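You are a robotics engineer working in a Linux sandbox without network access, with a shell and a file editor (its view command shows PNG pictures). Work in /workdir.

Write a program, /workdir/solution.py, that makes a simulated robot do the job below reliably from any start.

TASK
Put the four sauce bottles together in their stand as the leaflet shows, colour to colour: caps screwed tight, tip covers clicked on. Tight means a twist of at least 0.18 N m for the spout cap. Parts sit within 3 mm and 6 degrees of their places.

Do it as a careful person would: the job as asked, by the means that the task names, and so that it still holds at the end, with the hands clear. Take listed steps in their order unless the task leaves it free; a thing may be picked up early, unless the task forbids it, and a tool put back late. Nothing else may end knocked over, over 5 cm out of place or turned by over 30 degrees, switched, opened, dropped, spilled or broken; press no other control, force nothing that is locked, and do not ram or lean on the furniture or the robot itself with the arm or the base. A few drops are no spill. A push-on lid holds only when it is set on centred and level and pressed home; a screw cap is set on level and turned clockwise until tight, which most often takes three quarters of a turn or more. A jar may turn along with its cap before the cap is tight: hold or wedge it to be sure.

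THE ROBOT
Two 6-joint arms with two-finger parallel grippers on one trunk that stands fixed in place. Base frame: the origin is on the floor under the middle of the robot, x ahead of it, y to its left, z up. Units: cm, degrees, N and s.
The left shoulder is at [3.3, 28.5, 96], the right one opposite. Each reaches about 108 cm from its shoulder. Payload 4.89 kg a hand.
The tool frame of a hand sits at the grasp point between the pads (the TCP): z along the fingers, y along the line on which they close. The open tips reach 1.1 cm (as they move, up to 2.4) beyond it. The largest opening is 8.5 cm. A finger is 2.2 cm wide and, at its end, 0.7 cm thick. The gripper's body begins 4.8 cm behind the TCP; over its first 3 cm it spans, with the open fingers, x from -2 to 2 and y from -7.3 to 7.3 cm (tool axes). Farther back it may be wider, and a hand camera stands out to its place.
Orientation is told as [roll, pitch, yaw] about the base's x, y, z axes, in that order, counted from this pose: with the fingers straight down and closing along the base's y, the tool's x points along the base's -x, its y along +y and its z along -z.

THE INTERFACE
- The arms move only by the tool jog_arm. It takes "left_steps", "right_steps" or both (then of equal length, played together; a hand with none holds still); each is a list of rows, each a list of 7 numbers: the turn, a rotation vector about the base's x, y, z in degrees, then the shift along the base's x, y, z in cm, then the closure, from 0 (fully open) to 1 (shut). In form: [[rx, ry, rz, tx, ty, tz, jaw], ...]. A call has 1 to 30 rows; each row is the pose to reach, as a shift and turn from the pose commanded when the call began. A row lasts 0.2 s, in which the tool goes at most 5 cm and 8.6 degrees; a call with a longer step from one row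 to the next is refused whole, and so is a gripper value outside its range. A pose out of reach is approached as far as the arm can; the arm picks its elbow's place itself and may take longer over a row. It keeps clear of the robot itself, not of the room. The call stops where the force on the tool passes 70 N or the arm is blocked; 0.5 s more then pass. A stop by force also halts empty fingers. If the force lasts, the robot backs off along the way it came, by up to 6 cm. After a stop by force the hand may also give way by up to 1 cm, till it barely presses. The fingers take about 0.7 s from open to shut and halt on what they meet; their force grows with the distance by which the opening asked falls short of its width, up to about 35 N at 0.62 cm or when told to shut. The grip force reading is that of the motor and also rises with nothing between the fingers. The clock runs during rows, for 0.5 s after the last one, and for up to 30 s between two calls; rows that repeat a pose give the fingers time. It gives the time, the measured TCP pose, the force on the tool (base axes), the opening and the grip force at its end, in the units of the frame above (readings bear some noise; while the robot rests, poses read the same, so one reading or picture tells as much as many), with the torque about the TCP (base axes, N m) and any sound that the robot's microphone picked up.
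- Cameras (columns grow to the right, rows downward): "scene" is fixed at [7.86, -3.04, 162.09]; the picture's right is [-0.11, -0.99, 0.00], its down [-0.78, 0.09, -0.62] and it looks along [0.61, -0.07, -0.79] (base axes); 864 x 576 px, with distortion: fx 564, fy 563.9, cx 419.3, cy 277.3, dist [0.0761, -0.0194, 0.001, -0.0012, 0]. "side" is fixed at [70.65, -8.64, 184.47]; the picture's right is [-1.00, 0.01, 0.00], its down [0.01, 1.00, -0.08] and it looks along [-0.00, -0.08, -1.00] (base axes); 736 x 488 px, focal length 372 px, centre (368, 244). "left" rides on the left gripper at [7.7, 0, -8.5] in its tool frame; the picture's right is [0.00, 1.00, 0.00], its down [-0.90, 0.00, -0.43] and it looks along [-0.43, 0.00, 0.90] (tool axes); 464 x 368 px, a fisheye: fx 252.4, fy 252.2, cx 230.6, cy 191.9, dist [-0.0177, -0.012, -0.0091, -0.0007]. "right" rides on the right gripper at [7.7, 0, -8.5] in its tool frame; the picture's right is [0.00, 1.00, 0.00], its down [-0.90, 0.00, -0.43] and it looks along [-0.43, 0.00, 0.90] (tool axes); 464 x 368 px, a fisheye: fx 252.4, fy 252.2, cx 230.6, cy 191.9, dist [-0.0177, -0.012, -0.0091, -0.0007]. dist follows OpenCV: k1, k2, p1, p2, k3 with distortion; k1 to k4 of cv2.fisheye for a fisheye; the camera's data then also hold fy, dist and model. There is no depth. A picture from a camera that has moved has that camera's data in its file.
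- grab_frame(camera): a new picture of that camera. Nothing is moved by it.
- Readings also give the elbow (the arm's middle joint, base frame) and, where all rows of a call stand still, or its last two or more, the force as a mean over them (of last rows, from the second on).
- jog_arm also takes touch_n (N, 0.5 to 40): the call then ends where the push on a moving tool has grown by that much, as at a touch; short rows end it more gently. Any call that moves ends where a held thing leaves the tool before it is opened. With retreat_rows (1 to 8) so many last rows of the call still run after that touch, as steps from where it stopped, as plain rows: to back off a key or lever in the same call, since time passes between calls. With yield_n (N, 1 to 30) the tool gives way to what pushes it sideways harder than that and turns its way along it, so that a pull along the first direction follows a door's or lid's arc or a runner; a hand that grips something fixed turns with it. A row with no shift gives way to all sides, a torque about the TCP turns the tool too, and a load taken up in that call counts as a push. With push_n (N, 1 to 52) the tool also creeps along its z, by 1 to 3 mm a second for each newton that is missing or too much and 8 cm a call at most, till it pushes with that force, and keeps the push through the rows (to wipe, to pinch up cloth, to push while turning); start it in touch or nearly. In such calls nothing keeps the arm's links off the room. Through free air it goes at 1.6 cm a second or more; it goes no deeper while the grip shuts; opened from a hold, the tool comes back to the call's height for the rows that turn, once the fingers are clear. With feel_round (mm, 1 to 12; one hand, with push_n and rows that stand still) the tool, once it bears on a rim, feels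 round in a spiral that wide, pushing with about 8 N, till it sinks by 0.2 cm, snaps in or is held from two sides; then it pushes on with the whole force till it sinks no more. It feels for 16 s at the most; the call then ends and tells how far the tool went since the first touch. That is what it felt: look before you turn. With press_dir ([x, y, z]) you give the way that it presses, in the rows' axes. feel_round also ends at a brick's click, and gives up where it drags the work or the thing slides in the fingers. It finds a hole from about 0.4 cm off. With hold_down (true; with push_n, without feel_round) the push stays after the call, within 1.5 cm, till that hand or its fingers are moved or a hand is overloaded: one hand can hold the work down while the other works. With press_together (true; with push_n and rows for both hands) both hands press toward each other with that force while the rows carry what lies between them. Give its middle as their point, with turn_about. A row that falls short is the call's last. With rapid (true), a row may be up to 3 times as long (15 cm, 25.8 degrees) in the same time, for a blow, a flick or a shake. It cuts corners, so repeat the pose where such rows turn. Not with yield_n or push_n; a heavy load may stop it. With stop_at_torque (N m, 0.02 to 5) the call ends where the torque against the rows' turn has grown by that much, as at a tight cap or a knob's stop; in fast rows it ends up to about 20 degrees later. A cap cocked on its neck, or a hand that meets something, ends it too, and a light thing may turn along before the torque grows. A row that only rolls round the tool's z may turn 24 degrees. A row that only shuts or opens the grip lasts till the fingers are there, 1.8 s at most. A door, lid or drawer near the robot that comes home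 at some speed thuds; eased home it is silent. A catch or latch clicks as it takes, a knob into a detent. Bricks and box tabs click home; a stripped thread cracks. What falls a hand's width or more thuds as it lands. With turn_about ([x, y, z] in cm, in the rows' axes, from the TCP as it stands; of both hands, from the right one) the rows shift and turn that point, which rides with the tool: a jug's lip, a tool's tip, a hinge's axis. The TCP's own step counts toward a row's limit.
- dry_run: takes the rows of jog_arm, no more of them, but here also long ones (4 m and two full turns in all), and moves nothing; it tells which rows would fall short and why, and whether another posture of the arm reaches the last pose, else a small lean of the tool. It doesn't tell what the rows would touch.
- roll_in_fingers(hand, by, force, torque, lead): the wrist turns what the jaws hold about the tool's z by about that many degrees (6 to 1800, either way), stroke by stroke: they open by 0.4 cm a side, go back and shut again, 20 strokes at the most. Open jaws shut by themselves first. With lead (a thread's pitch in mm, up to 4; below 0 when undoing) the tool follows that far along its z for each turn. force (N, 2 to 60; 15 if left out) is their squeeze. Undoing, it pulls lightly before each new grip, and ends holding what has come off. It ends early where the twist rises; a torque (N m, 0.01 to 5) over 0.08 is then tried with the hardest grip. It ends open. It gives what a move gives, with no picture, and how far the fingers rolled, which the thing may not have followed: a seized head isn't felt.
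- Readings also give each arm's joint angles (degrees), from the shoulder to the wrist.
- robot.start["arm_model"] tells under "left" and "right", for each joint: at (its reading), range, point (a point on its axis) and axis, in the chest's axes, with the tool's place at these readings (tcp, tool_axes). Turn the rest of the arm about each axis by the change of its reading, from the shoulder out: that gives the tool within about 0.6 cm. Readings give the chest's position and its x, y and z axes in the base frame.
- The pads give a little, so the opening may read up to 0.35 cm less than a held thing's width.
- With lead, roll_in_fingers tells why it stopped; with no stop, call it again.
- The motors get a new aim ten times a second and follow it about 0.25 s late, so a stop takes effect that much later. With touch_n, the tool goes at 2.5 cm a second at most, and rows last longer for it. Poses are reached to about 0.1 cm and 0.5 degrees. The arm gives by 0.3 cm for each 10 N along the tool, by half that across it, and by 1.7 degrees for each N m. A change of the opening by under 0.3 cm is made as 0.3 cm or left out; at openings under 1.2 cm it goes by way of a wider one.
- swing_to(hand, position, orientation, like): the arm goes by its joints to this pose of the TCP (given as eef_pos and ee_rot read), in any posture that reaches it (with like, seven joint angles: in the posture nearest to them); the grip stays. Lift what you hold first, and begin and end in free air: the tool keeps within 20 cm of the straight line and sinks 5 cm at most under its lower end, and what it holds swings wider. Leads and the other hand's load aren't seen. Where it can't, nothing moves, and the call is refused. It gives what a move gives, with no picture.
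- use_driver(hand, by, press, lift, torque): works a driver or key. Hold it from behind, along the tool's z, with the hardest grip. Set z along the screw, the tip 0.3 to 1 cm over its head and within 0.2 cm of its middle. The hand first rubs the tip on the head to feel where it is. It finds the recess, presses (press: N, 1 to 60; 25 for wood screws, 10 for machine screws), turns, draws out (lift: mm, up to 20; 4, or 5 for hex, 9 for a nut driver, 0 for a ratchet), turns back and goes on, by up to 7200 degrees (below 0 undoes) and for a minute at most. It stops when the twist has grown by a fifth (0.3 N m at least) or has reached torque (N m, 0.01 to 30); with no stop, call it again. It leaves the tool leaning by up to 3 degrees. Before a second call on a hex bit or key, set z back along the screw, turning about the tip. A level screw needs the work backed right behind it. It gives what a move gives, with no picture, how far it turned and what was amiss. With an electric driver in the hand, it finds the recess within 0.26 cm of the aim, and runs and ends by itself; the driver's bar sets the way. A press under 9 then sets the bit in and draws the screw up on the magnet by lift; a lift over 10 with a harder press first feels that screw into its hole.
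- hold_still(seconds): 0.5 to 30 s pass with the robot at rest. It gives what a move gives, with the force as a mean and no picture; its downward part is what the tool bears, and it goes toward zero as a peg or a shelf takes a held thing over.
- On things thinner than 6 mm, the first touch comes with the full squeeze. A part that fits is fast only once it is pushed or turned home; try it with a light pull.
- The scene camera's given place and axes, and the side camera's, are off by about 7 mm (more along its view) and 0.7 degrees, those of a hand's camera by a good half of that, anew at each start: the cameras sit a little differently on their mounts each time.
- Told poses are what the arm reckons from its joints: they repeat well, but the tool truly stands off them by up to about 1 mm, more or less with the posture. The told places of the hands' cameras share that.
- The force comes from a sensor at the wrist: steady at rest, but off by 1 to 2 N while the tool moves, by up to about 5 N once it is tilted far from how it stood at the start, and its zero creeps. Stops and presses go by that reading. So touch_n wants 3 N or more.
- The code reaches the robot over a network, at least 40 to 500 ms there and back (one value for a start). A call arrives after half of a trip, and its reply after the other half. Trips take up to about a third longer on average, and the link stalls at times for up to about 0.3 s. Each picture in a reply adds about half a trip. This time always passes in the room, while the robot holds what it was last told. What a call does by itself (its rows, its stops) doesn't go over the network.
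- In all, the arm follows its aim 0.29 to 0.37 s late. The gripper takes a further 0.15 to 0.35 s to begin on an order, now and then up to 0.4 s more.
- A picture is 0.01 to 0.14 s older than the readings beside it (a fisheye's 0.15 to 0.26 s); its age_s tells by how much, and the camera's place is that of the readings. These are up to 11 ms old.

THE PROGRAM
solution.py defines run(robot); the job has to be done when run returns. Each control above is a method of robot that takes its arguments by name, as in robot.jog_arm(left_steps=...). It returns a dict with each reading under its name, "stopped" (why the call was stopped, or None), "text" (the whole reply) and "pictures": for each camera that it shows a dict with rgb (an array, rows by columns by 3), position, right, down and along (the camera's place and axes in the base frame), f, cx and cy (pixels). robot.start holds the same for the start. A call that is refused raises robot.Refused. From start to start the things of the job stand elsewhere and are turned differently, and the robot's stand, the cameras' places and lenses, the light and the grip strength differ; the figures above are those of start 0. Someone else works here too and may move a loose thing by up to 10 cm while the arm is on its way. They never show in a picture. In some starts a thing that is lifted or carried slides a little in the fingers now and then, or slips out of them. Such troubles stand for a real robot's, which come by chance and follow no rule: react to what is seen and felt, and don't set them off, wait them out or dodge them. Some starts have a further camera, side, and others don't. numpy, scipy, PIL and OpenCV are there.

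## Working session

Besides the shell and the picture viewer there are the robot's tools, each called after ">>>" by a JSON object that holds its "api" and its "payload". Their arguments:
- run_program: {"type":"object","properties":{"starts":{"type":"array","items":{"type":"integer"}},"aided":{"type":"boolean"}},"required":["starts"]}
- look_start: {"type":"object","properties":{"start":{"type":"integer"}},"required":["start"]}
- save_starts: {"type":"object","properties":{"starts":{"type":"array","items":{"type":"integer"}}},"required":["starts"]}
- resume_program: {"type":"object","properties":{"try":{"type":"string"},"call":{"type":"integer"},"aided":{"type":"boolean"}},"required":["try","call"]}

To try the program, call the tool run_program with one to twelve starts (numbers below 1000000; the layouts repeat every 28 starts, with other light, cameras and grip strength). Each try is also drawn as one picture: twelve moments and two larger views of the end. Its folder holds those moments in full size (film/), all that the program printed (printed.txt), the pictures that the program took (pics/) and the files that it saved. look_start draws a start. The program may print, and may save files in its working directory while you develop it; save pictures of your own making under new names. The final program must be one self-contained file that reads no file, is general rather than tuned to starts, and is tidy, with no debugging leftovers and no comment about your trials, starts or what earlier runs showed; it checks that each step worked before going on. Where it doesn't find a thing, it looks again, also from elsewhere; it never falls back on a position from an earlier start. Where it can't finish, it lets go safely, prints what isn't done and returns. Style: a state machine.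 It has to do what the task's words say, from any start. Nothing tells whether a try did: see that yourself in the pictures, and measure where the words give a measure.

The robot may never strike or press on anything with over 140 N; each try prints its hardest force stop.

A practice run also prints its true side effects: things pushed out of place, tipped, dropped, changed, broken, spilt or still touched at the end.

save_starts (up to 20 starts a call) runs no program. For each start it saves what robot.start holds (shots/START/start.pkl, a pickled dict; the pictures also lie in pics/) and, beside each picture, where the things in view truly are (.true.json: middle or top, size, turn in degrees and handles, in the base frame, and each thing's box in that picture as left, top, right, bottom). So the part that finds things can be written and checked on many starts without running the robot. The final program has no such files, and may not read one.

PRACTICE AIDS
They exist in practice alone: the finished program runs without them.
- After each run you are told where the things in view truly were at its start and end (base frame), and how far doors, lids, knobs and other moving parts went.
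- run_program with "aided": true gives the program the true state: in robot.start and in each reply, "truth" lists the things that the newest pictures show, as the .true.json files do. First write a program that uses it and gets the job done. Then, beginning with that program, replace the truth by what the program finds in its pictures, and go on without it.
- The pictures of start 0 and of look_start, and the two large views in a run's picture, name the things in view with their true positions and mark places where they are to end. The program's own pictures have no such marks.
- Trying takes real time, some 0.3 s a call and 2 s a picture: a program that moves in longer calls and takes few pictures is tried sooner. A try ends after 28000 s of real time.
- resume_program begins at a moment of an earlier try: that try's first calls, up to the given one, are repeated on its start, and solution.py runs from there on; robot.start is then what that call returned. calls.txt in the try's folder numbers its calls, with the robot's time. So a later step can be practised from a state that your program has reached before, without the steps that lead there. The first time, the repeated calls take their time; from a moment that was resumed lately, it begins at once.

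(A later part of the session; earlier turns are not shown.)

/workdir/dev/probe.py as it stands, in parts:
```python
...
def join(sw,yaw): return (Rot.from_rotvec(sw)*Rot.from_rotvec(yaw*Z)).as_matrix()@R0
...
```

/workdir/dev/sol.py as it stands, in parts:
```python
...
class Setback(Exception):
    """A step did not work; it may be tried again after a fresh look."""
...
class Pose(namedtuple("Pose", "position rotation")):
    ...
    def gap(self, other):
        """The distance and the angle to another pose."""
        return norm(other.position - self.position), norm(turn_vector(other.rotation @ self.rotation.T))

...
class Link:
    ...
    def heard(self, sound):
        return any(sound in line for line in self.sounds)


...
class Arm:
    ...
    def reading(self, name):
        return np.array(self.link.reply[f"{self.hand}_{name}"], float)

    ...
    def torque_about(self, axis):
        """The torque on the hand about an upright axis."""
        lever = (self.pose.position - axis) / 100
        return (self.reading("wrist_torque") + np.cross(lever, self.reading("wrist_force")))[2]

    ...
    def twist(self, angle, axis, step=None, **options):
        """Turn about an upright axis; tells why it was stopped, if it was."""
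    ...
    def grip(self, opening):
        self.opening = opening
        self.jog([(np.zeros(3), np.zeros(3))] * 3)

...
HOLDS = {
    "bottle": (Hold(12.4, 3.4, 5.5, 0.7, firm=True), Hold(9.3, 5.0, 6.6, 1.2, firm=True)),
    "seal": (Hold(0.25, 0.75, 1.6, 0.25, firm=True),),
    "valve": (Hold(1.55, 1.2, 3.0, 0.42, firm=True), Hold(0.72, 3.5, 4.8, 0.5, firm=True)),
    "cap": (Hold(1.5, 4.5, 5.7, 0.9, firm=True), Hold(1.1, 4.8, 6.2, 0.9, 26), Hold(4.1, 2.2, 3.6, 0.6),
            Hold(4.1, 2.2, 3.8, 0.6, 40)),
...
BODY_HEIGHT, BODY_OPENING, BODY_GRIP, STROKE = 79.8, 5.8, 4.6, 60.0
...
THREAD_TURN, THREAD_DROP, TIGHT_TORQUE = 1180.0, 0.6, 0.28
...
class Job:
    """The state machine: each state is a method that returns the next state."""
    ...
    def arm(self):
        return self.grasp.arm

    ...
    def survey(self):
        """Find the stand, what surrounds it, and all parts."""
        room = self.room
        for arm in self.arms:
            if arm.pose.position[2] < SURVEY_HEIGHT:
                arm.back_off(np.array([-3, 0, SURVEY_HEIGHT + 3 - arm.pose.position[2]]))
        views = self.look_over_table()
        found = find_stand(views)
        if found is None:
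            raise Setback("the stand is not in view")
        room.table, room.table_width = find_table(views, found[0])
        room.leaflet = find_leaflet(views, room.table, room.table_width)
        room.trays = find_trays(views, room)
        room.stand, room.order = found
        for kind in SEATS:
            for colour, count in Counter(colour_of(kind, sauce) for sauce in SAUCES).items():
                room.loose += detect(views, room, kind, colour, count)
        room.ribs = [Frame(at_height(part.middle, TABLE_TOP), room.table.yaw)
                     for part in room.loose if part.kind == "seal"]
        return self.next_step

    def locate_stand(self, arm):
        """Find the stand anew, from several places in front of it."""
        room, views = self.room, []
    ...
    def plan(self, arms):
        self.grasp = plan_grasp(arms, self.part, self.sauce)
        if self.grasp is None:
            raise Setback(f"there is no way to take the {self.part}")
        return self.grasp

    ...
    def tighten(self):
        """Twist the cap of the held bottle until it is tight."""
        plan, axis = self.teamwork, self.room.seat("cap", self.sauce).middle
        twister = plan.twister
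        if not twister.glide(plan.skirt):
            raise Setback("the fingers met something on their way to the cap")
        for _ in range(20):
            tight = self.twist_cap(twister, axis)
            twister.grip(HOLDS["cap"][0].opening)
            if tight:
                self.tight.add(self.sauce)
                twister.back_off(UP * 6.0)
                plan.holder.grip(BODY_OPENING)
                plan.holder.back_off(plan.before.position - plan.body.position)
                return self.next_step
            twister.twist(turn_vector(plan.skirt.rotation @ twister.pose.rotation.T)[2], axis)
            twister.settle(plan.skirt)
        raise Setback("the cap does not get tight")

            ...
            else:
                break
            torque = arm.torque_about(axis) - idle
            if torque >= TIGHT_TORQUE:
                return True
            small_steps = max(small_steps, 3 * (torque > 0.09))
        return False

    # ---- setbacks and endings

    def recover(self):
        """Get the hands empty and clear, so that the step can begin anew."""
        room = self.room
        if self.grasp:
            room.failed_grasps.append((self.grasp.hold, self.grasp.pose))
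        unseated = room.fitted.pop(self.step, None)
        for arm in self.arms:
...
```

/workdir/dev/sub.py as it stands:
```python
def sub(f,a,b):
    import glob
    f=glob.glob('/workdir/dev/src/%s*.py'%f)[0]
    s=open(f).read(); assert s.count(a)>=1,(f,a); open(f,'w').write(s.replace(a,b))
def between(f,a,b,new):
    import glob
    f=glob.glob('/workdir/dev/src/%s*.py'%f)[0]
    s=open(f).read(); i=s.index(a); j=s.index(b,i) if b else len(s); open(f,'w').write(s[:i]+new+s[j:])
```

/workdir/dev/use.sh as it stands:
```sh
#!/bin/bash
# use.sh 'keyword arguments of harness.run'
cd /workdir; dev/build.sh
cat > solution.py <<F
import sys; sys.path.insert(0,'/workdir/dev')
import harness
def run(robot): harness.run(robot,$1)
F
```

```bash
cd /workdir; for n in 019 020 021 022; do echo == $n; wc -l runs/${n}_start0/calls.txt; cat runs/${n}_start0/printed.txt | cut -c1-190 | tail -28; done
```

```text
== 019
374 runs/019_start0/calls.txt
grip 0.297 right [64.05, -3.94, 88.06] [-0.2, -0.2, 44.9] F [0.1, 0.0, -0.3] T [-0.03, 0.02, -0.02] open 6.0 0.0 None 479.9 []
grip 1.000 right [64.12, -3.94, 88.0] [0.1, 0.3, 90.1] F [-0.3, 0.5, 0.1] T [-0.08, -0.04, 0.02] open 4.47 34.4 None 483.7 []
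[64.16, -3.92, 87.94] 70.1 [-0.2, 0.1, 14.0] [-0.09, 0.18, 0.03] None
[64.19, -3.92, 87.93] 49.8 [-0.8, -0.1, 16.0] [-0.14, -0.06, 0.05] None
[64.18, -3.9, 87.91] 30.0 [-1.0, 0.2, 15.8] [-0.12, 0.06, 0.02] None
[64.2, -3.91, 87.89] 10.1 [-0.9, -0.2, 15.4] [-0.15, -0.02, 0.04] None
[64.22, -3.91, 87.84] -9.9 [-1.8, -0.1, 15.8] [-0.17, 0.02, 0.06] None
[64.19, -3.87, 87.81] -30.0 [-2.3, -1.1, 16.6] [-0.2, 0.06, 0.02] None
[64.18, -3.87, 87.79] -50.2 [-1.8, -0.8, 15.7] [-0.23, 0.13, 0.04] None
[64.2, -3.87, 87.8] -69.7 [-0.9, 0.9, 15.8] [-0.22, 0.16, 0.03] None
[64.21, -3.84, 87.78] -89.8 [-1.0, 0.8, 15.8] [-0.02, 0.12, 0.06] None
[64.2, -3.87, 87.76] -109.9 [0.3, 0.2, 15.9] [-0.15, -0.01, 0.04] None
[64.22, -3.89, 87.73] -129.9 [-0.5, 0.1, 16.2] [-0.19, -0.04, 0.03] None
grip 0.297 right [64.21, -3.88, 87.76] [0.2, 0.6, -129.9] F [0.0, 0.5, 0.0] T [-0.1, 0.0, 0.02] open 5.97 0.1 None 506.7 []
grip 1.000 right [64.14, -3.89, 88.05] [0.2, 0.2, 90.1] F [0.0, 0.3, 2.3] T [-0.07, 0.0, 0.04] open 4.47 34.7 None 515.6 []
[64.17, -3.85, 88.0] 70.2 [-1.2, -1.5, 16.6] [-0.05, 0.07, 0.05] None
[64.18, -3.83, 88.0] 50.3 [0.4, -0.6, 14.6] [-0.09, -0.05, 0.06] None
[64.16, -3.87, 87.78] 30.0 [-0.4, -0.1, 12.2] [-0.06, 0.09, 0.0] None
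[64.18, -3.84, 87.53] 10.0 [-2.0, -0.9, 12.8] [-0.02, -0.08, 0.06] None
[64.2, -3.86, 87.4] -9.6 [-1.6, 0.8, 13.8] [-0.08, -0.04, 0.05] None
[64.13, -3.88, 87.26] -29.9 [-0.1, 0.7, 15.8] [-0.1, 0.07, 0.04] None
[64.16, -3.87, 87.06] -49.9 [-1.1, -0.9, 13.2] [-0.11, -0.04, 0.07] None
[64.11, -3.88, 86.9] -70.0 [-2.2, -1.2, 14.6] [-0.13, 0.18, 0.08] None
[64.11, -3.89, 86.77] -89.9 [-2.7, -1.7, 15.5] [-0.2, 0.16, 0.1] None
[64.09, -3.89, 86.71] -109.8 [-3.9, -1.6, 15.7] [-0.14, 0.25, 0.14] None
[64.06, -3.85, 86.68] -129.4 [-3.9, -1.6, 17.6] [-0.11, 0.22, 0.15] None
grip 0.297 right [64.04, -3.85, 86.99] [0.3, 0.3, -129.5] F [0.3, 0.3, 0.0] T [-0.07, 0.03, 0.02] open 6.03 0.1 None 539.7 []
grip 1.000 right [64.16, -3.94, 88.03] [-0.1, 0.2, 45.1] F [-0.2, 0.3, -0.1] T [-0.1, -0.02, 0.02] open 4.47 34.2 None 547.6 []
== 020
395 runs/020_start0/calls.txt
grip 0.297 right [64.14, -3.95, 88.01] [-0.1, 0.2, 45.1] F [0.0, 0.5, -0.1] T [-0.11, 0.0, 0.02] open 5.97 0.0 None 549.5 []
grip 1.000 right [64.07, -3.93, 87.31] [-0.1, 0.2, 45.1] F [-0.2, 0.7, 0.0] T [-0.14, -0.01, 0.01] open 4.47 34.7 None 552.7 []
shift [64.15, -4.04, 87.32] [-0.1, 0.2, 45.1] [0.0, 0.7, 0.3] [-0.11, 0.02, 0.01] None
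shift [64.28, -4.1, 87.34] [0.4, 0.3, 45.1] [-1.9, 2.0, 0.1] [0.06, 0.26, 0.0] None
shift [64.34, -4.21, 87.31] [0.9, 0.2, 45.2] [-4.3, 4.2, 2.2] [0.28, 0.41, 0.02] None
shift [64.47, -4.28, 87.32] [1.3, 0.1, 45.2] [-5.2, 5.7, 2.5] [0.5, 0.55, 0.03] None
shift [64.55, -4.41, 87.37] [1.6, 0.0, 45.3] [-5.6, 7.3, 2.7] [0.62, 0.62, 0.05] None
turn [64.6, -4.43, 87.38] [1.9, 0.1, 40.2] [-4.8, 5.7, 3.0] [0.54, 0.52, 0.07] None
turn [64.65, -4.43, 87.38] [1.6, 0.1, 35.0] [-4.6, 5.9, 1.9] [0.55, 0.41, 0.06] None
turn [64.7, -4.44, 87.39] [1.6, -0.1, 30.2] [-3.9, 5.4, 2.8] [0.61, 0.4, 0.04] None
turn [64.73, -4.45, 87.41] [1.6, 0.1, 25.3] [-2.4, 5.3, 2.0] [0.51, 0.33, 0.05] None
turn [64.75, -4.43, 87.42] [1.4, -0.2, 20.2] [-2.1, 6.0, 1.7] [0.54, 0.31, 0.05] None
turn [64.72, -4.44, 87.43] [1.1, 0.0, 15.4] [-2.8, 5.8, 2.2] [0.45, 0.09, 0.09] None
turn [64.7, -4.45, 87.42] [0.9, 0.0, 10.0] [-3.9, 5.5, 0.1] [0.37, 0.08, 0.06] None
turn [64.71, -4.51, 87.41] [1.0, 0.2, 5.3] [-3.4, 4.4, 2.5] [0.26, 0.16, 0.06] None
turn [64.76, -4.55, 87.41] [0.9, 0.3, 0.3] [-2.2, 4.4, 2.0] [0.32, 0.13, 0.03] None
turn [64.76, -4.51, 87.41] [0.5, 0.3, -4.8] [-2.6, 4.3, 2.3] [0.23, 0.09, 0.09] None
turn [64.7, -4.47, 87.41] [0.2, 0.3, -9.5] [-2.1, 3.9, 2.3] [0.06, -0.06, 0.15] None
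turn [64.66, -4.47, 87.39] [0.2, 0.3, -14.6] [-4.1, 3.0, 2.0] [0.0, 0.2, 0.13] None
== 021
392 runs/021_start0/calls.txt
grip 0.297 right [64.16, -3.94, 88.02] [-0.1, 0.2, 45.1] F [0.3, 0.2, -0.3] T [-0.05, 0.05, 0.02] open 5.97 0.0 None 549.5 []
grip 1.000 right [64.04, -3.92, 87.26] [-0.1, 0.2, 45.1] F [-0.1, 0.6, 0.0] T [-0.13, -0.01, 0.01] open 4.47 34.6 None 552.7 []
lean [64.77, -4.63, 87.34] [4.7, 0.3, 45.2] [-1.8, 1.6, 2.6] [-0.38, -0.22, 0.06] None
shift [64.78, -4.73, 87.31] [5.2, 0.0, 45.3] [-2.9, 2.7, 3.3] [-0.39, -0.16, 0.04] None
shift [64.92, -4.74, 87.34] [6.3, 0.3, 45.2] [-6.6, 4.1, 9.7] [-0.38, -0.17, 0.06] None
shift [64.96, -4.8, 87.34] [6.8, 0.0, 45.3] [-7.5, 6.6, 3.5] [-0.47, -0.14, 0.08] None
turn 0.28 [64.97, -4.78, 87.31] [7.3, 0.5, 40.6] [-5.6, 7.4, 3.1] [-0.18, -0.26, 0.28] None
turn 0.25 [64.98, -4.78, 87.34] [7.1, 1.1, 35.7] [-7.0, 7.3, 2.3] [-0.2, -0.22, 0.25] None
turn 0.33 [64.98, -4.78, 87.35] [7.1, 1.5, 30.8] [-7.1, 7.3, 2.8] [-0.24, -0.21, 0.34] None
turn 0.26 [64.93, -4.78, 87.35] [6.8, 2.3, 25.6] [-8.3, 7.0, 4.1] [-0.29, -0.16, 0.27] None
turn 0.30 [64.96, -4.77, 87.35] [6.8, 2.6, 20.9] [-7.8, 7.3, 3.9] [-0.24, -0.19, 0.31] None
turn 0.36 [64.95, -4.78, 87.37] [6.7, 3.1, 16.0] [-6.3, 8.0, 4.0] [0.01, -0.15, 0.35] None
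turn 0.40 [64.95, -4.77, 87.38] [6.6, 3.7, 11.1] [-5.9, 8.0, 3.4] [0.14, -0.13, 0.38] None
turn 0.30 [65.0, -4.73, 87.39] [6.4, 4.4, 5.8] [-4.9, 8.3, 2.7] [0.1, -0.08, 0.29] None
turn 0.30 [65.03, -4.71, 87.4] [6.1, 5.0, 0.9] [-3.5, 9.4, 3.2] [0.12, 0.01, 0.29] None
turn 0.50 [65.07, -4.68, 87.41] [5.6, 5.1, -3.7] [-3.8, 11.4, 3.2] [0.03, -0.06, 0.5] None
== 022
375 runs/022_start0/calls.txt
grip 0.297 right [64.07, -3.93, 88.07] [-0.2, -0.2, 44.9] F [0.1, 0.0, -0.3] T [-0.03, 0.02, -0.02] open 6.0 0.0 None 479.9 []
grip 0.461 right [63.3, -4.8, 79.85] [-0.3, -62.1, 45.4] F [3.6, 1.4, -1.3] T [0.03, 0.13, 0.22] open 4.76 5.4 None 489.9 []
grip 1.000 left [64.14, -3.94, 87.61] [0.0, 0.1, -29.9] F [-0.5, -0.6, -0.4] T [0.16, -0.02, 0.0] open 4.47 34.3 None 501.5 []
stroke 87.57 -90.0 [-0.8, -0.8, 0.8] 0.0 [4.0, 1.4, -1.2] None []
grip 0.343 left [64.14, -3.93, 87.57] [0.0, 0.2, -90.0] F [-0.8, -0.8, 0.7] T [0.11, -0.09, 0.01] open 5.57 0.1 None 505.9 []
grip 1.000 left [64.1, -3.92, 87.54] [-0.2, 0.0, -30.0] F [0.3, -0.7, -0.2] T [0.1, 0.02, 0.01] open 4.41 34.5 None 510.5 []
stroke 87.51 -89.8 [-0.4, -0.9, 0.5] 0.03 [3.9, 1.4, -1.2] None []
grip 0.343 left [64.15, -3.91, 87.51] [-0.2, 0.1, -89.9] F [-0.5, -0.8, 0.4] T [0.1, -0.05, 0.0] open 5.63 0.0 None 514.9 []
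grip 1.000 left [64.1, -3.91, 87.5] [0.1, -0.1, -30.3] F [-0.6, 0.5, -0.1] T [0.06, -0.07, 0.01] open 4.47 35.2 None 518.9 []
stroke 87.45 -90.0 [1.6, 1.2, 0.3] 0.03 [2.6, 0.6, -1.0] None []
grip 0.343 left [64.02, -3.9, 87.44] [-0.1, -0.2, -90.0] F [0.2, -0.5, 0.4] T [0.06, 0.06, 0.0] open 5.57 0.1 None 523.3 []
grip 1.000 left [64.09, -3.91, 87.45] [0.0, -0.2, -30.2] F [-0.2, -0.7, 0.1] T [0.09, -0.04, -0.01] open 4.47 34.5 None 527.3 []
stroke 87.4 -90.2 [-0.1, -0.2, 0.2] 0.03 [3.3, 1.1, -1.1] None []
grip 0.343 left [64.11, -3.91, 87.4] [0.0, -0.1, -90.2] F [-0.5, -0.5, -0.1] T [0.05, -0.07, 0.01] open 5.57 0.0 None 531.7 []
grip 1.000 left [64.11, -3.97, 87.4] [0.0, -0.1, -30.1] F [-0.3, -0.7, -0.1] T [0.09, -0.03, 0.01] open 4.41 34.8 None 535.9 []
stroke 87.38 -54.2 [-0.3, -0.1, -0.1] -0.03 [3.9, 1.2, -1.4] stopped in row 3 (left hand): the torque grew by the amount asked; the commanded pose is now the measured one ['stopped in row 3 
turn 87.38 -56.1 [-0.4, -1.0, 0.3] 0.18 [4.2, 2.1, -1.1] None []
turn 87.38 -58.2 [-1.1, -1.7, 0.0] 0.35 [4.3, 2.2, -1.2] None []
turn 87.37 -60.6 [-0.3, -1.5, 0.2] 0.39 [4.3, 1.7, -1.2] None []
turn 87.37 -63.2 [-0.1, -1.8, -0.4] 0.5 [3.7, 2.7, -1.4] None []
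```

```bash
cd /workdir; ls runs/037_start31/log/job05*; cat > solution.py <<'F'
import sys; sys.path.insert(0,'/workdir/dev')
import harness, numpy as np
S=harness.S
def twist_cap(self, arm, axis):
    start, idle = arm.pose, arm.torque_about(axis)
    arm.grip(0.0)
    out=[]
    for _ in range(36):
        arm.twist(-2.0, axis)
        t=arm.torque_about(axis)-idle
        h=arm.other.torque_about(axis)
        out.append('%.1f:%.2f/%.2f'%(start.gap(arm.pose)[1],t,h))
        if t>0.8 or self.link.heard('crack'): break
    print(' '.join(out), self.link.sounds)
    return t>0.8 or self.link.heard('crack')
S.Job.twist_cap=twist_cap
def run(robot): harness.run(robot,resume=('037_start31',545),until='cover',limit=2)
F
```

```text
runs/037_start31/log/job0530.pkl
runs/037_start31/log/job0545.pkl
runs/037_start31/log/job0569.pkl
runs/037_start31/log/job0589.pkl
```

>>> {"api": "resume_program", "payload": {"try": "037_start31", "call": 545}}

```text
start 31: the program ran to its end; ended at 1949 s after 376 calls; force stops 0; side effects: sauce caramel is still touched; sauce caramel cap is still touched; picture: runs/038_start31/film.png
truly, at the start (base frame, cm): bottle stand middle [66.0, -7.0, 74.4], turned -45.0 degrees; chocolate bottle middle [46.9, 17.7, 79.1], turned -45.0 degrees; neck seal middle [38.0, 16.0, 73.6], turned -45.0 degrees; drip valve middle [84.5, -51.0, 73.0], turned 133.0 degrees; caramel bottle middle [41.8, 22.1, 79.1], turned 142.0 degrees; neck seal middle [44.4, 9.6, 73.6], turned -45.0 degrees; drip valve middle [86.5, -27.5, 73.6], turned -45.0 degrees; berry bottle middle [61.8, 35.0, 78.5], turned 25.0 degrees; neck seal middle [36.6, 8.2, 73.6], turned -45.0 degrees; drip valve middle [77.3, -40.4, 73.3], turned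 -34.0 degrees; mint bottle middle [34.4, 0.6, 78.5], turned 38.0 degrees; neck seal middle [43.7, 1.8, 73.6], turned -45.0 degrees; drip valve middle [94.3, -44.3, 73.0], turned 103.0 degrees; spout cap middle [78.6, -5.9, 73.7], turned -86.0 degrees; tip cover middle [63.5, -26.1, 72.7], turned 120.0 degrees; spout cap middle [108.6, -17.4, 74.2], turned 151.0 degrees
truly, at the end (base frame, cm): bottle stand middle [65.9, -7.1, 74.4], turned -45.0 degrees; chocolate bottle middle [59.0, 1.2, 79.5], turned -124.0 degrees; neck seal middle [59.0, 1.1, 84.4], turned 117.0 degrees; drip valve middle [63.7, -4.1, 86.3], turned 117.0 degrees; caramel bottle middle [63.8, -4.0, 79.6], turned 51.0 degrees; neck seal middle [68.9, -8.9, 84.4], turned 110.0 degrees; drip valve middle [58.9, 1.2, 86.3], turned -108.0 degrees; berry bottle middle [69.0, -8.9, 79.5], turned -51.0 degrees; neck seal middle [63.7, -4.1, 84.5], turned 145.0 degrees; drip valve middle [73.9, -14.1, 86.3], turned 59.0 degrees; mint bottle middle [73.9, -14.1, 79.5], turned 175.0 degrees; neck seal middle [73.9, -14.1, 84.4], turned 167.0 degrees; drip valve middle [69.0, -8.9, 86.3], turned 32.0 degrees; spout cap middle [59.0, 1.2, 87.4], turned 101.0 degrees; tip cover middle [63.5, -26.1, 72.7], turned 120.0 degrees; spout cap middle [63.6, -4.0, 87.5], turned -133.0 degrees
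8 55.2:0.33/-0.25 57.2:0.43/-0.33 59.2:0.42/-0.32 60.9:0.41/-0.40 63.4:0.44/-0.36 65.1:0.50/-0.45 67.4:0.33/-0.27 69.3:0.41/-0.34 71.0:0.48/-0.42 []
1.2:0.46/-0.42 3.5:0.38/-0.34 5.6:0.26/-0.25 7.7:0.27/-0.23 9.6:0.21/-0.22 11.9:0.21/-0.21 13.7:0.26/-0.23 15.2:0.36/-0.35 17.2:0.44/-0.43 19.2:0.46/-0.48 21.1:0.44/-0.45 23.0:0.49/-0.50 25.2:0.52/-0.54 27.5:0.30/-0.29 29.4:0.41/-0.34 31.2:0.50/-0.39 33.3:0.36/-0.23 35.5:0.31/-0.21 37.8:0.22/-0.10 39.7:0.25/-0.14 41.6:0.22/-0.18 43.9:0.25/-0.22 45.4:0.34/-0.29 47.4:0.42/-0.37 49.2:0.50/-0.41 51.5:0.48/-0.45 53.2:0.49/-0.47 55.3:0.50/-0.42 57.5:0.43/-0.35 59.3:0.45/-0.34 61.2:0.33/-0.23 63.4:0.38/-0.28 65.5:0.31/-0.21 67.7:0.26/-0.15 69.9:0.27/-0.13 71.5:0.25/-0.12 []
1.7:0.12/-0.09 3.2:0.29/-0.23 5.2:0.39/-0.27 7.2:0.45/-0.39 9.3:0.46/-0.31 11.2:0.47/-0.36 13.1:0.50/-0.41 15.6:0.30/-0.22 17.6:0.28/-0.21 19.4:0.45/-0.38 21.3:0.39/-0.35 23.2:0.35/-0.25 25.7:0.22/-0.17 27.6:0.22/-0.12 29.7:0.21/-0.10 31.7:0.19/-0.09 33.7:0.27/-0.14 35.3:0.38/-0.22 37.1:0.39/-0.26 39.3:0.44/-0.31 41.0:0.46/-0.35 43.4:0.44/-0.29 45.0:0.50/-0.41 47.2:0.31/-0.17 49.2:0.46/-0.28 51.1:0.38/-0.33 53.6:0.37/-0.31 55.6:0.23/-0.17 57.8:0.19/-0.16 59.5:0.21/-0.15 61.7:0.20/-0.11 63.5:0.26/-0.22 65.5:0.35/-0.32 67.2:0.43/-0.39 69.1:0.41/-0.36 71.2:0.47/-0.42 []
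1.2:0.49/-0.42 3.1:0.44/-0.36 5.2:0.30/-0.25 7.4:0.45/-0.32 9.2:0.46/-0.31 11.5:0.43/-0.37 13.4:0.33/-0.26 15.5:0.30/-0.20 17.7:0.24/-0.11 19.5:0.22/-0.08 21.9:0.20/-0.05 23.6:0.26/-0.17 25.6:0.39/-0.30 27.4:0.38/-0.28 29.2:0.43/-0.35 31.0:0.47/-0.40 33.4:0.49/-0.46 35.1:0.50/-0.40 37.6:0.28/-0.15 39.1:0.42/-0.31 41.2:0.43/-0.27 43.4:0.41/-0.25 45.2:0.40/-0.26 47.7:0.23/-0.13 49.3:0.28/-0.15 51.7:0.25/-0.18 53.6:0.21/-0.15 55.7:0.15/-0.07 57.5:0.35/-0.29 59.3:0.39/-0.33 61.1:0.50/-0.42 63.0:0.49/-0.40 65.4:0.50/-0.41 67.2:0.48/-0.45 69.0:0.53/-0.50 71.5:0.45/-0.47 []
1.3:0.40/-0.33 3.1:0.45/-0.38 5.4:0.36/-0.29 7.4:0.29/-0.22 9.6:0.25/-0.16 11.5:0.25/-0.15 13.7:0.19/-0.13 15.4:0.21/-0.14 17.5:0.32/-0.32 19.3:0.45/-0.40 21.0:0.48/-0.41 23.0:0.45/-0.37 25.1:0.48/-0.45 27.1:0.48/-0.39 29.1:0.50/-0.42 31.0:0.53/-0.48 33.3:0.44/-0.30 35.2:0.42/-0.27 37.2:0.36/-0.25 39.3:0.39/-0.24 41.5:0.28/-0.18 43.7:0.14/-0.04 45.5:0.18/-0.08 47.3:0.25/-0.14 49.4:0.34/-0.25 51.2:0.45/-0.37 53.1:0.41/-0.37 54.9:0.43/-0.34 57.1:0.43/-0.33 59.1:0.48/-0.35 61.1:0.45/-0.34 63.1:0.44/-0.28 65.5:0.20/-0.11 67.3:0.31/-0.23 69.4:0.28/-0.21 71.6:0.24/-0.15 []
stopped by harness
calls 921 t 1949.2 cpu 5 setbacks 0
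```

```bash
cd /workdir; head -c 3000 runs/038_start31/printed.txt; grep -E "hold_bottle r 3|tighten l 3 \[0. 0. 0. 0. 0. 0. 1" runs/038_start31/trace.txt | cut -c1-220 | head; grep -E "hold_bottle r 3" runs/037*/trace.txt | cut -c1-220
```

```text
[545] yellow twist t=1317.6
1.9:0.05/-0.08 3.8:0.07/-0.08 5.7:0.06/-0.08 7.7:0.07/-0.04 9.4:0.23/-0.20 11.6:0.18/-0.15 13.4:0.15/-0.17 15.3:0.16/-0.20 17.3:0.30/-0.33 19.1:0.41/-0.44 21.1:0.43/-0.46 22.8:0.47/-0.47 25.1:0.48/-0.49 26.7:0.55/-0.54 29.2:0.38/-0.39 31.2:0.38/-0.40 33.0:0.45/-0.40 35.2:0.36/-0.31 37.4:0.28/-0.21 39.4:0.23/-0.19 41.8:0.01/0.02 43.7:0.08/-0.02 45.6:0.08/-0.04 47.5:0.07/-0.03 49.5:0.03/-0.01 51.5:0.19/-0.08 53.5:0.14/-0.07 55.4:0.27/-0.21 57.9:0.10/-0.07 59.3:0.37/-0.33 61.2:0.39/-0.38 63.0:0.49/-0.46 64.7:0.50/-0.43 67.1:0.46/-0.41 69.1:0.44/-0.39 71.1:0.42/-0.40 []
1.5:0.41/-0.46 3.4:0.40/-0.47 5.3:0.28/-0.28 7.4:0.29/-0.29 9.6:0.18/-0.16 11.8:0.05/-0.06 13.5:0.21/-0.14 15.8:0.18/-0.17 17.7:0.21/-0.14 19.4:0.31/-0.28 21.3:0.34/-0.33 23.1:0.47/-0.40 25.2:0.43/-0.34 27.1:0.48/-0.43 29.2:0.33/-0.30 31.3:0.35/-0.33 33.3:0.38/-0.31 35.8:0.05/-0.07 37.7:0.20/-0.16 39.3:0.46/-0.45 41.1:0.44/-0.46 43.4:0.31/-0.37 45.5:0.29/-0.26 47.7:0.21/-0.17 49.8:0.19/-0.15 51.4:0.13/-0.13 53.7:0.13/-0.11 55.3:0.34/-0.34 57.3:0.42/-0.41 59.3:0.43/-0.47 61.2:0.42/-0.48 63.2:0.44/-0.47 65.0:0.51/-0.51 67.6:0.29/-0.28 69.5:0.35/-0.40 71.3:0.42/-0.42 []
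1.2:0.38/-0.31 3.1:0.40/-0.33 5.2:0.28/-0.23 7.3:0.28/-0.19 9.3:0.22/-0.14 11.4:0.18/-0.17 13.0:0.23/-0.19 15.1:0.32/-0.29 16.9:0.38/-0.40 19.1:0.43/-0.44 20.9:0.50/-0.50 23.0:0.46/-0.48 25.0:0.41/-0.46 27.0:0.35/-0.44 29.0:0.33/-0.39 30.9:0.45/-0.45 33.0:0.40/-0.39 35.0:0.34/-0.28 37.2:0.31/-0.22 39.4:0.24/-0.23 41.4:0.23/-0.23 43.1:0.21/-0.17 45.2:0.31/-0.30 47.2:0.42/-0.34 49.1:0.37/-0.32 50.9:0.49/-0.40 52.9:0.49/-0.47 54.8:0.47/-0.41 57.2:0.37/-0.36 59.1:0.46/-0.40 61.0:0.43/-0.44 63.1:0.39/-0.44 65.1:0.33/-0.38 67.1:0.29/-0.28 69.3:0.24/-0.17 71.4:0.23/-0.14 []
2.0:0.19/-0.12 3.9:0.20/-0.17 5.7:0.29/-0.30 7.6:0.38/-0.32 9.4:0.47/-0.36 11.3:0.45/-0.38 13.2:0.45/-0.40 15.6:0.46/-0.39 17.5:0.37/-0.36 19.5:0.42/-0.43 21.4:0.42/-0.41 23.4:0.37/-0.32 25.5:0.28/-0.30 27.7:0.26/-0.25 29.9:0.14/-0.14 32.0:0.19/-0.16 33.7:0.17/-0.18 35.5:0.30/-0.29 37.5:0.38/-0.38 39.6:0.43/-0.42 41.5:0.42/-0.41 43.6:0.44/-0.33 45.5:0.46/-0.38 47.5:0.46/-0.39 49.4:0.29/-0.21 51.6:0.49/-0.36 53.4:0.36/-0.31 55.5:0.29/-0.24 57.6:0.29/-0.20 59.8:0.15/-0.12 61.9:0.18/-0.12 63.9:0.20/-0.13 65.7:0.27/-0.17 67.5:0.38/-0.27 69.6:0.35/-0.25 71.4:0.44/-0.32 []
1.3:0.35/-0.29 3.1:0.48/-0.40 5.1:0.52/-0.45 7.3:0.38/-0.31 9.2:0.39/-0.32 11.1:0.47/-0.40 13.2:0.38/-0.37 15.5:0.11/-0.03 17.8:0.15/-0.01 19.5:0.19/-0.02 21.6:0.18/-0.06 23.5:0.19/-0.04 25.5:0.31/-0.22 27.4:0.39/-0.27 29.1:0.47/-0.36 31.1:0.49/-0.38 33.0:0.54/-0.38 35.1:0.48/-0.40 37.0:0.48/-0.34 39.3:0.45/-0.27 41.0:0.46/-0.33 43.3:0.35/-0.24 45.3:0.31/-0.22 47.5:0.22/-0.14 49.5:0.25/-0.16 51.6:0.21/-0.10 53.8:0.21/-0.18 55.2:0.33/-0.25 57.2:0.43/-0.33 59.2:0.42/-0.32 60.9:0.41/-0.40 63.4:0.44/-0.36 65.1:0.50/-0.45 67.4:0.33/-0.27 69.3:0.41/-0.34 71.0:0.48/-0.42 []
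1.2:0.46/-0.42 3.5:0.38/-0.34 5.6:0.26/-0.25 7.7:0.27/-0.23 9.6:0.21/-0.22 11.9:0.21/-0.21 13.7:0.26/-0553 hold_bottle r 3 [0.   0.   0.   0.   0.   0.   0.46] {} -> [63.03, -4.78, 79.83] [0.7, -61.7, 44.5] F [-1.0, -0.9, -3.1] T [0.35, -0.32, -0.03] w 4.88   t 1344.0
555 tighten l 3 [0. 0. 0. 0. 0. 0. 1.] {} -> [63.89, -3.97, 87.56] [-0.1, 0.0, 36.4] F [-0.1, 0.2, 0.9] T [-0.17, -0.12, 0.02] w 4.48   t 1349.8
594 tighten l 3 [0. 0. 0. 0. 0. 0. 1.] {} -> [63.89, -3.99, 87.55] [-0.2, 0.1, 36.4] F [0.3, 0.2, 2.0] T [0.12, 0.35, 0.2] w 4.48   t 1413.9
633 tighten l 3 [0. 0. 0. 0. 0. 0. 1.] {} -> [63.85, -4.0, 87.57] [-0.1, 0.0, 36.4] F [0.3, 0.0, 1.7] T [0.04, 0.2, 0.22] w 4.48   t 1477.5
673 tighten l 3 [0. 0. 0. 0. 0. 0. 1.] {} -> [63.83, -3.98, 87.5] [0.1, 0.0, 36.4] F [-0.2, 1.0, 2.3] T [-0.06, -0.05, 0.06] w 4.48   t 1542.6
713 tighten l 3 [0. 0. 0. 0. 0. 0. 1.] {} -> [63.91, -3.96, 87.44] [-0.3, 0.0, 36.3] F [-0.3, 0.8, 0.0] T [-0.09, -0.02, 0.14] w 4.45   t 1608.2
753 tighten l 3 [0. 0. 0. 0. 0. 0. 1.] {} -> [63.91, -3.97, 87.48] [-0.1, 0.1, 36.6] F [-0.8, 0.7, 1.0] T [-0.06, 0.14, 0.15] w 4.48   t 1673.6
792 tighten l 3 [0. 0. 0. 0. 0. 0. 1.] {} -> [63.88, -4.01, 87.5] [0.2, -0.1, 36.4] F [-0.6, 1.3, 0.7] T [-0.07, -0.06, 0.04] w 4.45   t 1737.3
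832 tighten l 3 [0. 0. 0. 0. 0. 0. 1.] {} -> [63.86, -4.01, 87.48] [0.0, 0.0, 36.5] F [-0.2, 0.8, 0.0] T [-0.12, 0.03, 0.19] w 4.48   t 1803.1
872 tighten l 3 [0. 0. 0. 0. 0. 0. 1.] {} -> [63.84, -4.03, 87.49] [0.1, 0.2, 36.5] F [-0.2, 0.9, 0.4] T [-0.1, 0.1, 0.13] w 4.48   t 1868.8
runs/037_start29/trace.txt:537 hold_bottle r 3 [0.   0.   0.   0.   0.   0.   0.46] {} -> [65.01, 15.84, 79.86] [-0.8, -61.9, 43.4] F [-1.2, -1.3, 2.7] T [-0.16, 0.09, 0.01] w 4.99   t 1140.7
runs/037_start29/trace.txt:552 hold_bottle r 3 [0.   0.   0.   0.   0.   0.   0.46] {} -> [69.84, 10.54, 79.82] [0.6, -61.8, 42.1] F [-1.3, -1.3, 1.8] T [-0.07, 0.09, 0.08] w 4.88   t 1176.0
runs/037_start29/trace.txt:567 hold_bottle r 3 [0.   0.   0.   0.   0.   0.   0.46] {} -> [74.62, 5.29, 79.75] [-0.2, -62.1, 42.5] F [-0.9, -1.1, 2.0] T [-0.11, 0.13, 0.1] w 4.88   t 1212.8
runs/037_start29/trace.txt:591 hold_bottle r 3 [0.   0.   0.   0.   0.   0.   0.46] {} -> [79.53, 0.05, 79.75] [0.3, -61.7, 42.2] F [-1.4, -1.2, 2.1] T [-0.08, 0.07, 0.06] w 4.88   t 1264.2
runs/037_start31/trace.txt:538 hold_bottle r 3 [0.   0.   0.   0.   0.   0.   0.46] {} -> [58.05, 0.32, 79.82] [0.0, -62.1, 45.1] F [0.7, -2.1, -3.4] T [0.45, -0.41, 0.02] w 4.91   t 1302.3
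runs/037_start31/trace.txt:553 hold_bottle r 3 [0.   0.   0.   0.   0.   0.   0.46] {} -> [63.0, -4.79, 79.82] [0.7, -61.7, 44.5] F [-1.1, -1.4, -3.7] T [0.42, -0.37, -0.02] w 4.88   t 1343.9
runs/037_start31/trace.txt:577 hold_bottle r 3 [0.   0.   0.   0.   0.   0.   0.46] {} -> [68.11, -9.71, 79.82] [-0.6, -62.1, 45.4] F [0.1, -3.8, -2.7] T [0.34, -0.41, -0.03] w 4.97   t 1402.9
runs/037_start31/trace.txt:598 hold_bottle r 3 [0.   0.   0.   0.   0.   0.   0.46] {} -> [73.08, -14.9, 79.8] [0.4, -61.8, 44.7] F [-1.1, -1.1, -3.0] T [0.4, -0.37, 0.0] w 4.91   t 1457.5
runs/037_start38/trace.txt:476 hold_bottle r 3 [0.   0.   0.   0.   0.   0.   0.46] {} -> [65.2, -6.67, 79.86] [-0.1, -62.2, 45.2] F [-1.3, 1.1, 1.0] T [-0.21, 0.03, -0.16] w 4.84   t 1113.0
runs/037_start38/trace.txt:492 hold_bottle r 3 [0.   0.   0.   0.   0.   0.   0.46] {} -> [70.11, -11.9, 79.79] [0.2, -62.3, 45.2] F [-1.4, 0.8, 1.3] T [-0.25, 0.05, -0.15] w 4.91   t 1157.9
runs/037_start38/trace.txt:509 hold_bottle r 3 [0.   0.   0.   0.   0.   0.   0.46] {} -> [74.98, -16.94, 79.8] [0.3, -61.9, 45.0] F [-1.4, 1.6, 2.8] T [-0.17, -0.08, -0.23] w 5.0   t 1206.3
runs/037_start38/trace.txt:525 hold_bottle r 3 [0.   0.   0.   0.   0.   0.   0.46] {} -> [80.24, -21.79, 79.74] [0.1, -68.1, 45.1] F [-0.9, 1.6, 0.9] T [-0.25, 0.06, -0.18] w 4.88   t 1251.3
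runs/037_start42/trace.txt:664 hold_bottle r 3 [0.   0.   0.   0.   0.   0.   0.46] {} -> [64.74, 1.11, 79.8] [-0.6, -61.8, 39.7] F [-0.3, -3.7, -2.2] T [0.41, -0.27, 0.49] w 4.97   t 1457.7
runs/037_start42/trace.txt:679 hold_bottle r 3 [0.   0.   0.   0.   0.   0.   0.46] {} -> [69.19, -4.33, 79.79] [0.3, -61.7, 38.7] F [-0.6, -4.1, -2.5] T [0.46, -0.32, 0.47] w 4.84   t 1499.0
runs/037_start42/trace.txt:695 hold_bottle r 3 [0.   0.   0.   0.   0.   0.   0.46] {} -> [73.76, -9.86, 79.82] [0.3, -61.7, 39.3] F [-0.4, -4.0, -2.2] T [0.41, -0.26, 0.5] w 4.99   t 1542.5
runs/037_start42/trace.txt:712 hold_bottle r 3 [0.   0.   0.   0.   0.   0.   0.46] {} -> [78.22, -15.4, 79.83] [0.8, -67.8, 38.6] F [-0.4, -4.5, -2.2] T [0.36, -0.27, 0.58] w 4.91   t 1588.8
```

```bash
cd /workdir; cat > solution.py <<'F'
import sys; sys.path.insert(0,'/workdir/dev')
import harness, numpy as np
S=harness.S
def twist_cap(self, arm, axis):
    start, idle = arm.pose, arm.torque_about(axis)
    arm.other.grip(0.0)
    arm.grip(0.0)
    out=[]
    for _ in range(24):
        arm.twist(-2.0, axis)
        t=arm.torque_about(axis)-idle
        out.append('%.0f:%.2f'%(start.gap(arm.pose)[1],t))
        if t>0.9 or self.link.heard('crack'): break
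    print(' '.join(out), self.link.sounds, arm.other.reading('finger_force'))
    return True
S.Job.twist_cap=twist_cap
def run(robot): harness.run(robot,resume=('037_start31',545),until='cover',limit=2)
F
```

```text
(no output)
```

>>> {"api": "resume_program", "payload": {"try": "037_start31", "call": 545}}

```text
start 31: the program ran to its end; ended at 1505 s after 78 calls; force stops 0; side effects: none; picture: runs/039_start31/film.png
truly, at the start (base frame, cm): bottle stand middle [66.0, -7.0, 74.4], turned -45.0 degrees; chocolate bottle middle [46.9, 17.7, 79.1], turned -45.0 degrees; neck seal middle [38.0, 16.0, 73.6], turned -45.0 degrees; drip valve middle [84.5, -51.0, 73.0], turned 133.0 degrees; caramel bottle middle [41.8, 22.1, 79.1], turned 142.0 degrees; neck seal middle [44.4, 9.6, 73.6], turned -45.0 degrees; drip valve middle [86.5, -27.5, 73.6], turned -45.0 degrees; berry bottle middle [61.8, 35.0, 78.5], turned 25.0 degrees; neck seal middle [36.6, 8.2, 73.6], turned -45.0 degrees; drip valve middle [77.3, -40.4, 73.3], turned -34.0 degrees; mint bottle middle [34.4, 0.6, 78.5], turned 38.0 degrees; neck seal middle [43.7, 1.8, 73.6], turned -45.0 degrees; drip valve middle [94.3, -44.3, 73.0], turned 103.0 degrees; spout cap middle [78.6, -5.9, 73.7], turned -86.0 degrees; tip cover middle [63.5, -26.1, 72.7], turned 120.0 degrees; spout cap middle [108.6, -17.4, 74.2], turned 151.0 degrees
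truly, at the end (base frame, cm): bottle stand middle [65.9, -7.0, 74.4], turned -45.0 degrees; chocolate bottle middle [59.0, 1.2, 79.5], turned -124.0 degrees; neck seal middle [59.0, 1.1, 84.4], turned 116.0 degrees; caramel bottle middle [64.0, -3.9, 79.5], turned -59.0 degrees; neck seal middle [69.0, -9.0, 84.4], turned 109.0 degrees; berry bottle middle [69.0, -9.0, 79.5], turned -52.0 degrees; neck seal middle [63.9, -3.8, 84.4], turned 35.0 degrees; mint bottle middle [73.9, -14.0, 79.5], turned 176.0 degrees; neck seal middle [73.9, -13.9, 84.4], turned 167.0 degrees; spout cap middle [59.0, 1.2, 87.4], turned 100.0 degrees; tip cover middle [63.5, -26.1, 72.7], turned 120.0 degrees; spout cap middle [64.0, -3.9, 87.4], turned 136.0 degrees; tip cover middle [50.7, -17.8, 72.7], turned -95.0 degrees; spout cap middle [69.0, -9.0, 87.4], turned 140.0 degrees; tip cover middle [104.3, -30.0, 72.7], turned -172.0 degrees; spout cap middle [73.9, -14.0, 87.4], turned 168.0 degrees
[545] yellow twist t=1317.6
1:0.40 3:0.38 5:0.38 7:0.52 9:0.59 11:0.67 13:0.64 15:0.55 18:0.09 20:0.35 21:0.70 23:0.75 25:0.83 27:0.79 29:0.88 31:0.80 32:0.82 35:0.74 37:0.66 39:0.65 41:0.63 43:0.51 45:0.66 47:0.91 [] 42.7
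[584] red twist t=1401.6
1:0.49 2:0.94 [] 39.5
[601] green twist t=1448.5
1:0.45 3:0.60 5:0.67 6:0.76 8:0.87 10:0.93 [] 42.6
[623] brown cover t=1505.0
stopped by harness
calls 623 t 1505.0 cpu 2 setbacks 0
```

```bash
cd /workdir; cat dev/sub.py; cat dev/build.sh; grep -n "TIGHT_TORQUE" dev/src/*
```

```text
def sub(f,a,b):
    import glob
    f=glob.glob('/workdir/dev/src/%s*.py'%f)[0]
    s=open(f).read(); assert s.count(a)>=1,(f,a); open(f,'w').write(s.replace(a,b))
def between(f,a,b,new):
    import glob
    f=glob.glob('/workdir/dev/src/%s*.py'%f)[0]
    s=open(f).read(); i=s.index(a); j=s.index(b,i) if b else len(s); open(f,'w').write(s[:i]+new+s[j:])
#!/bin/bash
cd /workdir; cat dev/src/[0-9]*.py > dev/sol.py
dev/src/8_job.py:16:THREAD_TURN, THREAD_DROP, TIGHT_TORQUE = 1180.0, 0.6, 0.28
dev/src/8_job.py:439:            if torque >= TIGHT_TORQUE:
```

```bash
cd /workdir/dev; python - <<'F'
from sub import *
sub('8_','THREAD_TURN, THREAD_DROP, TIGHT_TORQUE = 1180.0, 0.6, 0.28','''THREAD_TURN, THREAD_DROP = 1180.0, 0.6
LOOSE_TORQUE, TIGHT_TORQUE = 0.09, 0.32''')
sub('8_','''            tight = self.twist_cap(twister, axis)
            twister.grip(HOLDS["cap"][0].opening)
            if tight:''','''            torque = self.twist_cap(twister, axis)
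            twister.grip(HOLDS["cap"][0].opening)
            if torque >= TIGHT_TORQUE:
                print(f"The {self.sauce} cap is tight at {torque:.2f} N m.")''')
sub('8_','''                return self.next_step
            twister.twist(turn_vector''','''                return self.next_step
            if torque > 2 * LOOSE_TORQUE:  # the cap is at its stop, but the bottle turns along
                plan.holder.grip(0.0)
            twister.twist(turn_vector''')
between('8_','    def twist_cap(self, arm, axis):','    # ---- setbacks and endings','''    def twist_cap(self, arm, axis):
        """One stroke on a cap, in small steps wherever it may be at its stop; gives its second highest torque."""
        start, idle, small_steps, torques = arm.pose, arm.torque_about(axis), 4, [0.0, 0.0]
        arm.grip(0.0)
        if abs(arm.width - HOLDS["cap"][0].width) > 0.3:
            raise Setback("the fingers have missed the cap")
        while sorted(torques)[-2] < TIGHT_TORQUE and len(torques) < 45:
            left = STROKE - start.gap(arm.pose)[1]
            if small_steps and left > -12:
                arm.twist(-1.0 if torques[-1] > TIGHT_TORQUE else -2.0, axis)
                small_steps -= 1
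            elif left > 4 and arm.twist(-left, axis, step=3.0, stop_at_torque=LOOSE_TORQUE):
                small_steps = 6
            else:
                break
            torques.append(arm.torque_about(axis) - idle)
            small_steps = max(small_steps, 3 * (torques[-1] > LOOSE_TORQUE))
        return sorted(torques)[-2]

''')
F
./build.sh; cd ..; dev/use.sh "resume=('037_start31',545),until='cover',limit=2"; awk 'length>120{print FILENAME": "FNR": "length}' dev/src/*.py; python -m pyflakes dev/sol.py 2>&1 | head
```

```text
dev/src/4_survey.py: 61: 121
dev/src/5_fits.py: 77: 125
dev/src/5_fits.py: 155: 121
dev/src/7_plan.py: 44: 121
dev/src/7_plan.py: 55: 121
dev/src/7_plan.py: 264: 122
dev/src/7_plan.py: 271: 122
dev/src/8_job.py: 297: 121
dev/src/8_job.py: 312: 126
python3.13: No module named pyflakes
```

>>> {"api": "resume_program", "payload": {"try": "037_start31", "call": 545}}

```text
start 31: the program ran to its end; ended at 1484 s after 67 calls; force stops 0; side effects: none; picture: runs/040_start31/film.png
truly, at the start (base frame, cm): bottle stand middle [66.0, -7.0, 74.4], turned -45.0 degrees; chocolate bottle middle [46.9, 17.7, 79.1], turned -45.0 degrees; neck seal middle [38.0, 16.0, 73.6], turned -45.0 degrees; drip valve middle [84.5, -51.0, 73.0], turned 133.0 degrees; caramel bottle middle [41.8, 22.1, 79.1], turned 142.0 degrees; neck seal middle [44.4, 9.6, 73.6], turned -45.0 degrees; drip valve middle [86.5, -27.5, 73.6], turned -45.0 degrees; berry bottle middle [61.8, 35.0, 78.5], turned 25.0 degrees; neck seal middle [36.6, 8.2, 73.6], turned -45.0 degrees; drip valve middle [77.3, -40.4, 73.3], turned -34.0 degrees; mint bottle middle [34.4, 0.6, 78.5], turned 38.0 degrees; neck seal middle [43.7, 1.8, 73.6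], turned -45.0 degrees; drip valve middle [94.3, -44.3, 73.0], turned 103.0 degrees; spout cap middle [78.6, -5.9, 73.7], turned -86.0 degrees; tip cover middle [63.5, -26.1, 72.7], turned 120.0 degrees; spout cap middle [108.6, -17.4, 74.2], turned 151.0 degrees
truly, at the end (base frame, cm): bottle stand middle [65.9, -7.1, 74.4], turned -45.0 degrees; chocolate bottle middle [59.0, 1.2, 79.5], turned -124.0 degrees; neck seal middle [59.0, 1.1, 84.4], turned 116.0 degrees; caramel bottle middle [63.9, -3.9, 79.5], turned -63.0 degrees; neck seal middle [68.9, -9.0, 84.4], turned 96.0 degrees; berry bottle middle [68.9, -8.9, 79.5], turned -65.0 degrees; neck seal middle [63.9, -3.9, 84.4], turned 33.0 degrees; mint bottle middle [73.9, -14.1, 79.5], turned 175.0 degrees; neck seal middle [73.8, -14.0, 84.4], turned 167.0 degrees; spout cap middle [59.0, 1.2, 87.4], turned 100.0 degrees; tip cover middle [63.5, -26.1, 72.7], turned 120.0 degrees; spout cap middle [63.9, -3.9, 87.4], turned 113.0 degrees; tip cover middle [50.7, -17.8, 72.7], turned -95.0 degrees; spout cap middle [68.9, -8.9, 87.4], turned 127.0 degrees; tip cover middle [104.3, -30.0, 72.7], turned -172.0 degrees; spout cap middle [73.9, -14.1, 87.4], turned 168.0 degrees
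[545] yellow twist t=1317.6
The yellow cap is tight at 0.36 N m.
[571] red twist t=1377.3
The red cap is tight at 0.34 N m.
[593] green twist t=1432.3
The green cap is tight at 0.36 N m.
[612] brown cover t=1483.7
stopped by harness
calls 612 t 1483.7 cpu 2 setbacks 0
```

```bash
cd /workdir; for x in "4_survey.py 61" "5_fits.py 77" "5_fits.py 155" "7_plan.py 44" "7_plan.py 55" "7_plan.py 264" "7_plan.py 271" "8_job.py 297" "8_job.py 312"; do set -- $x; sed -n "$2p" dev/src/$1; done; grep -h "slipped\|has moved" runs/0[23]*/printed.txt | sort | uniq -c; python - <<'F'
import ast,re
src=open('dev/sol.py').read(); t=ast.parse(src)
names=[]
for n in t.body:
    if isinstance(n,(ast.Import,ast.ImportFrom)): names+=[a.asname or a.name for a in n.names]
    elif isinstance(n,ast.Assign):
        for x in n.targets: names+=[y.id for y in ast.walk(x) if isinstance(y,ast.Name)]
    elif isinstance(n,(ast.FunctionDef,ast.ClassDef)):
        names.append(n.name)
        if isinstance(n,ast.ClassDef): names+=[m.name for m in n.body if isinstance(m,ast.FunctionDef) and not m.name.startswith('__')]
print([n for n in names if len(re.findall(r'\b'+n+r'\b',src))<2])
F
```

```text
    orders = np.array([[SAUCES.index(name) for name in names] for names in ([order] if order else permutations(SAUCES))])
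        weighted = [np.sign(miss) * np.sqrt(np.log1p(2 * miss ** 2) * 25 / max(len(miss), 25)) for miss in misses(candidate)]
            guesses.append(part.moved(centre + axis * (part.shape.height / 2 - BULK[part.kind]), axis).resting_on(floor))
        closings = [turn(UP * angle) @ first for angle in {hold.skew, 180 - hold.skew, 180 + hold.skew, 360 - hold.skew}]
    """The pose that has a hold's point between the pads, the fingers clear of ground and part; None if there is none."""
                skirt = Pose(cap.point(hold.height) - rotation[:, 2] * (reach_of_tips(hold.width) - hold.depth), rotation)
                if twister.clearance(poses, hold.opening, skip=stack, other=holder.balls(body, BODY_OPENING)).min() > 0.2:
                return {"seal": self.push_seal, "cap": self.run_down, "cover": self.click_on}.get(self.kind, self.let_go)
        home = Pose(seal.top + UP * reach_of_tips(arm.opening), turn(swing(arm.pose.rotation[:, 2], -UP)) @ arm.pose.rotation)
      1 Setback in pick_up: the green cap has moved.
      1 Setback in pick_up: the red cap has moved.
      1 Setback in set_aside: the blue valve has slipped.
      1 Setback in set_aside: the yellow cap has slipped.
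['PAD_THICKNESS', 'PAD_LENGTH']
```

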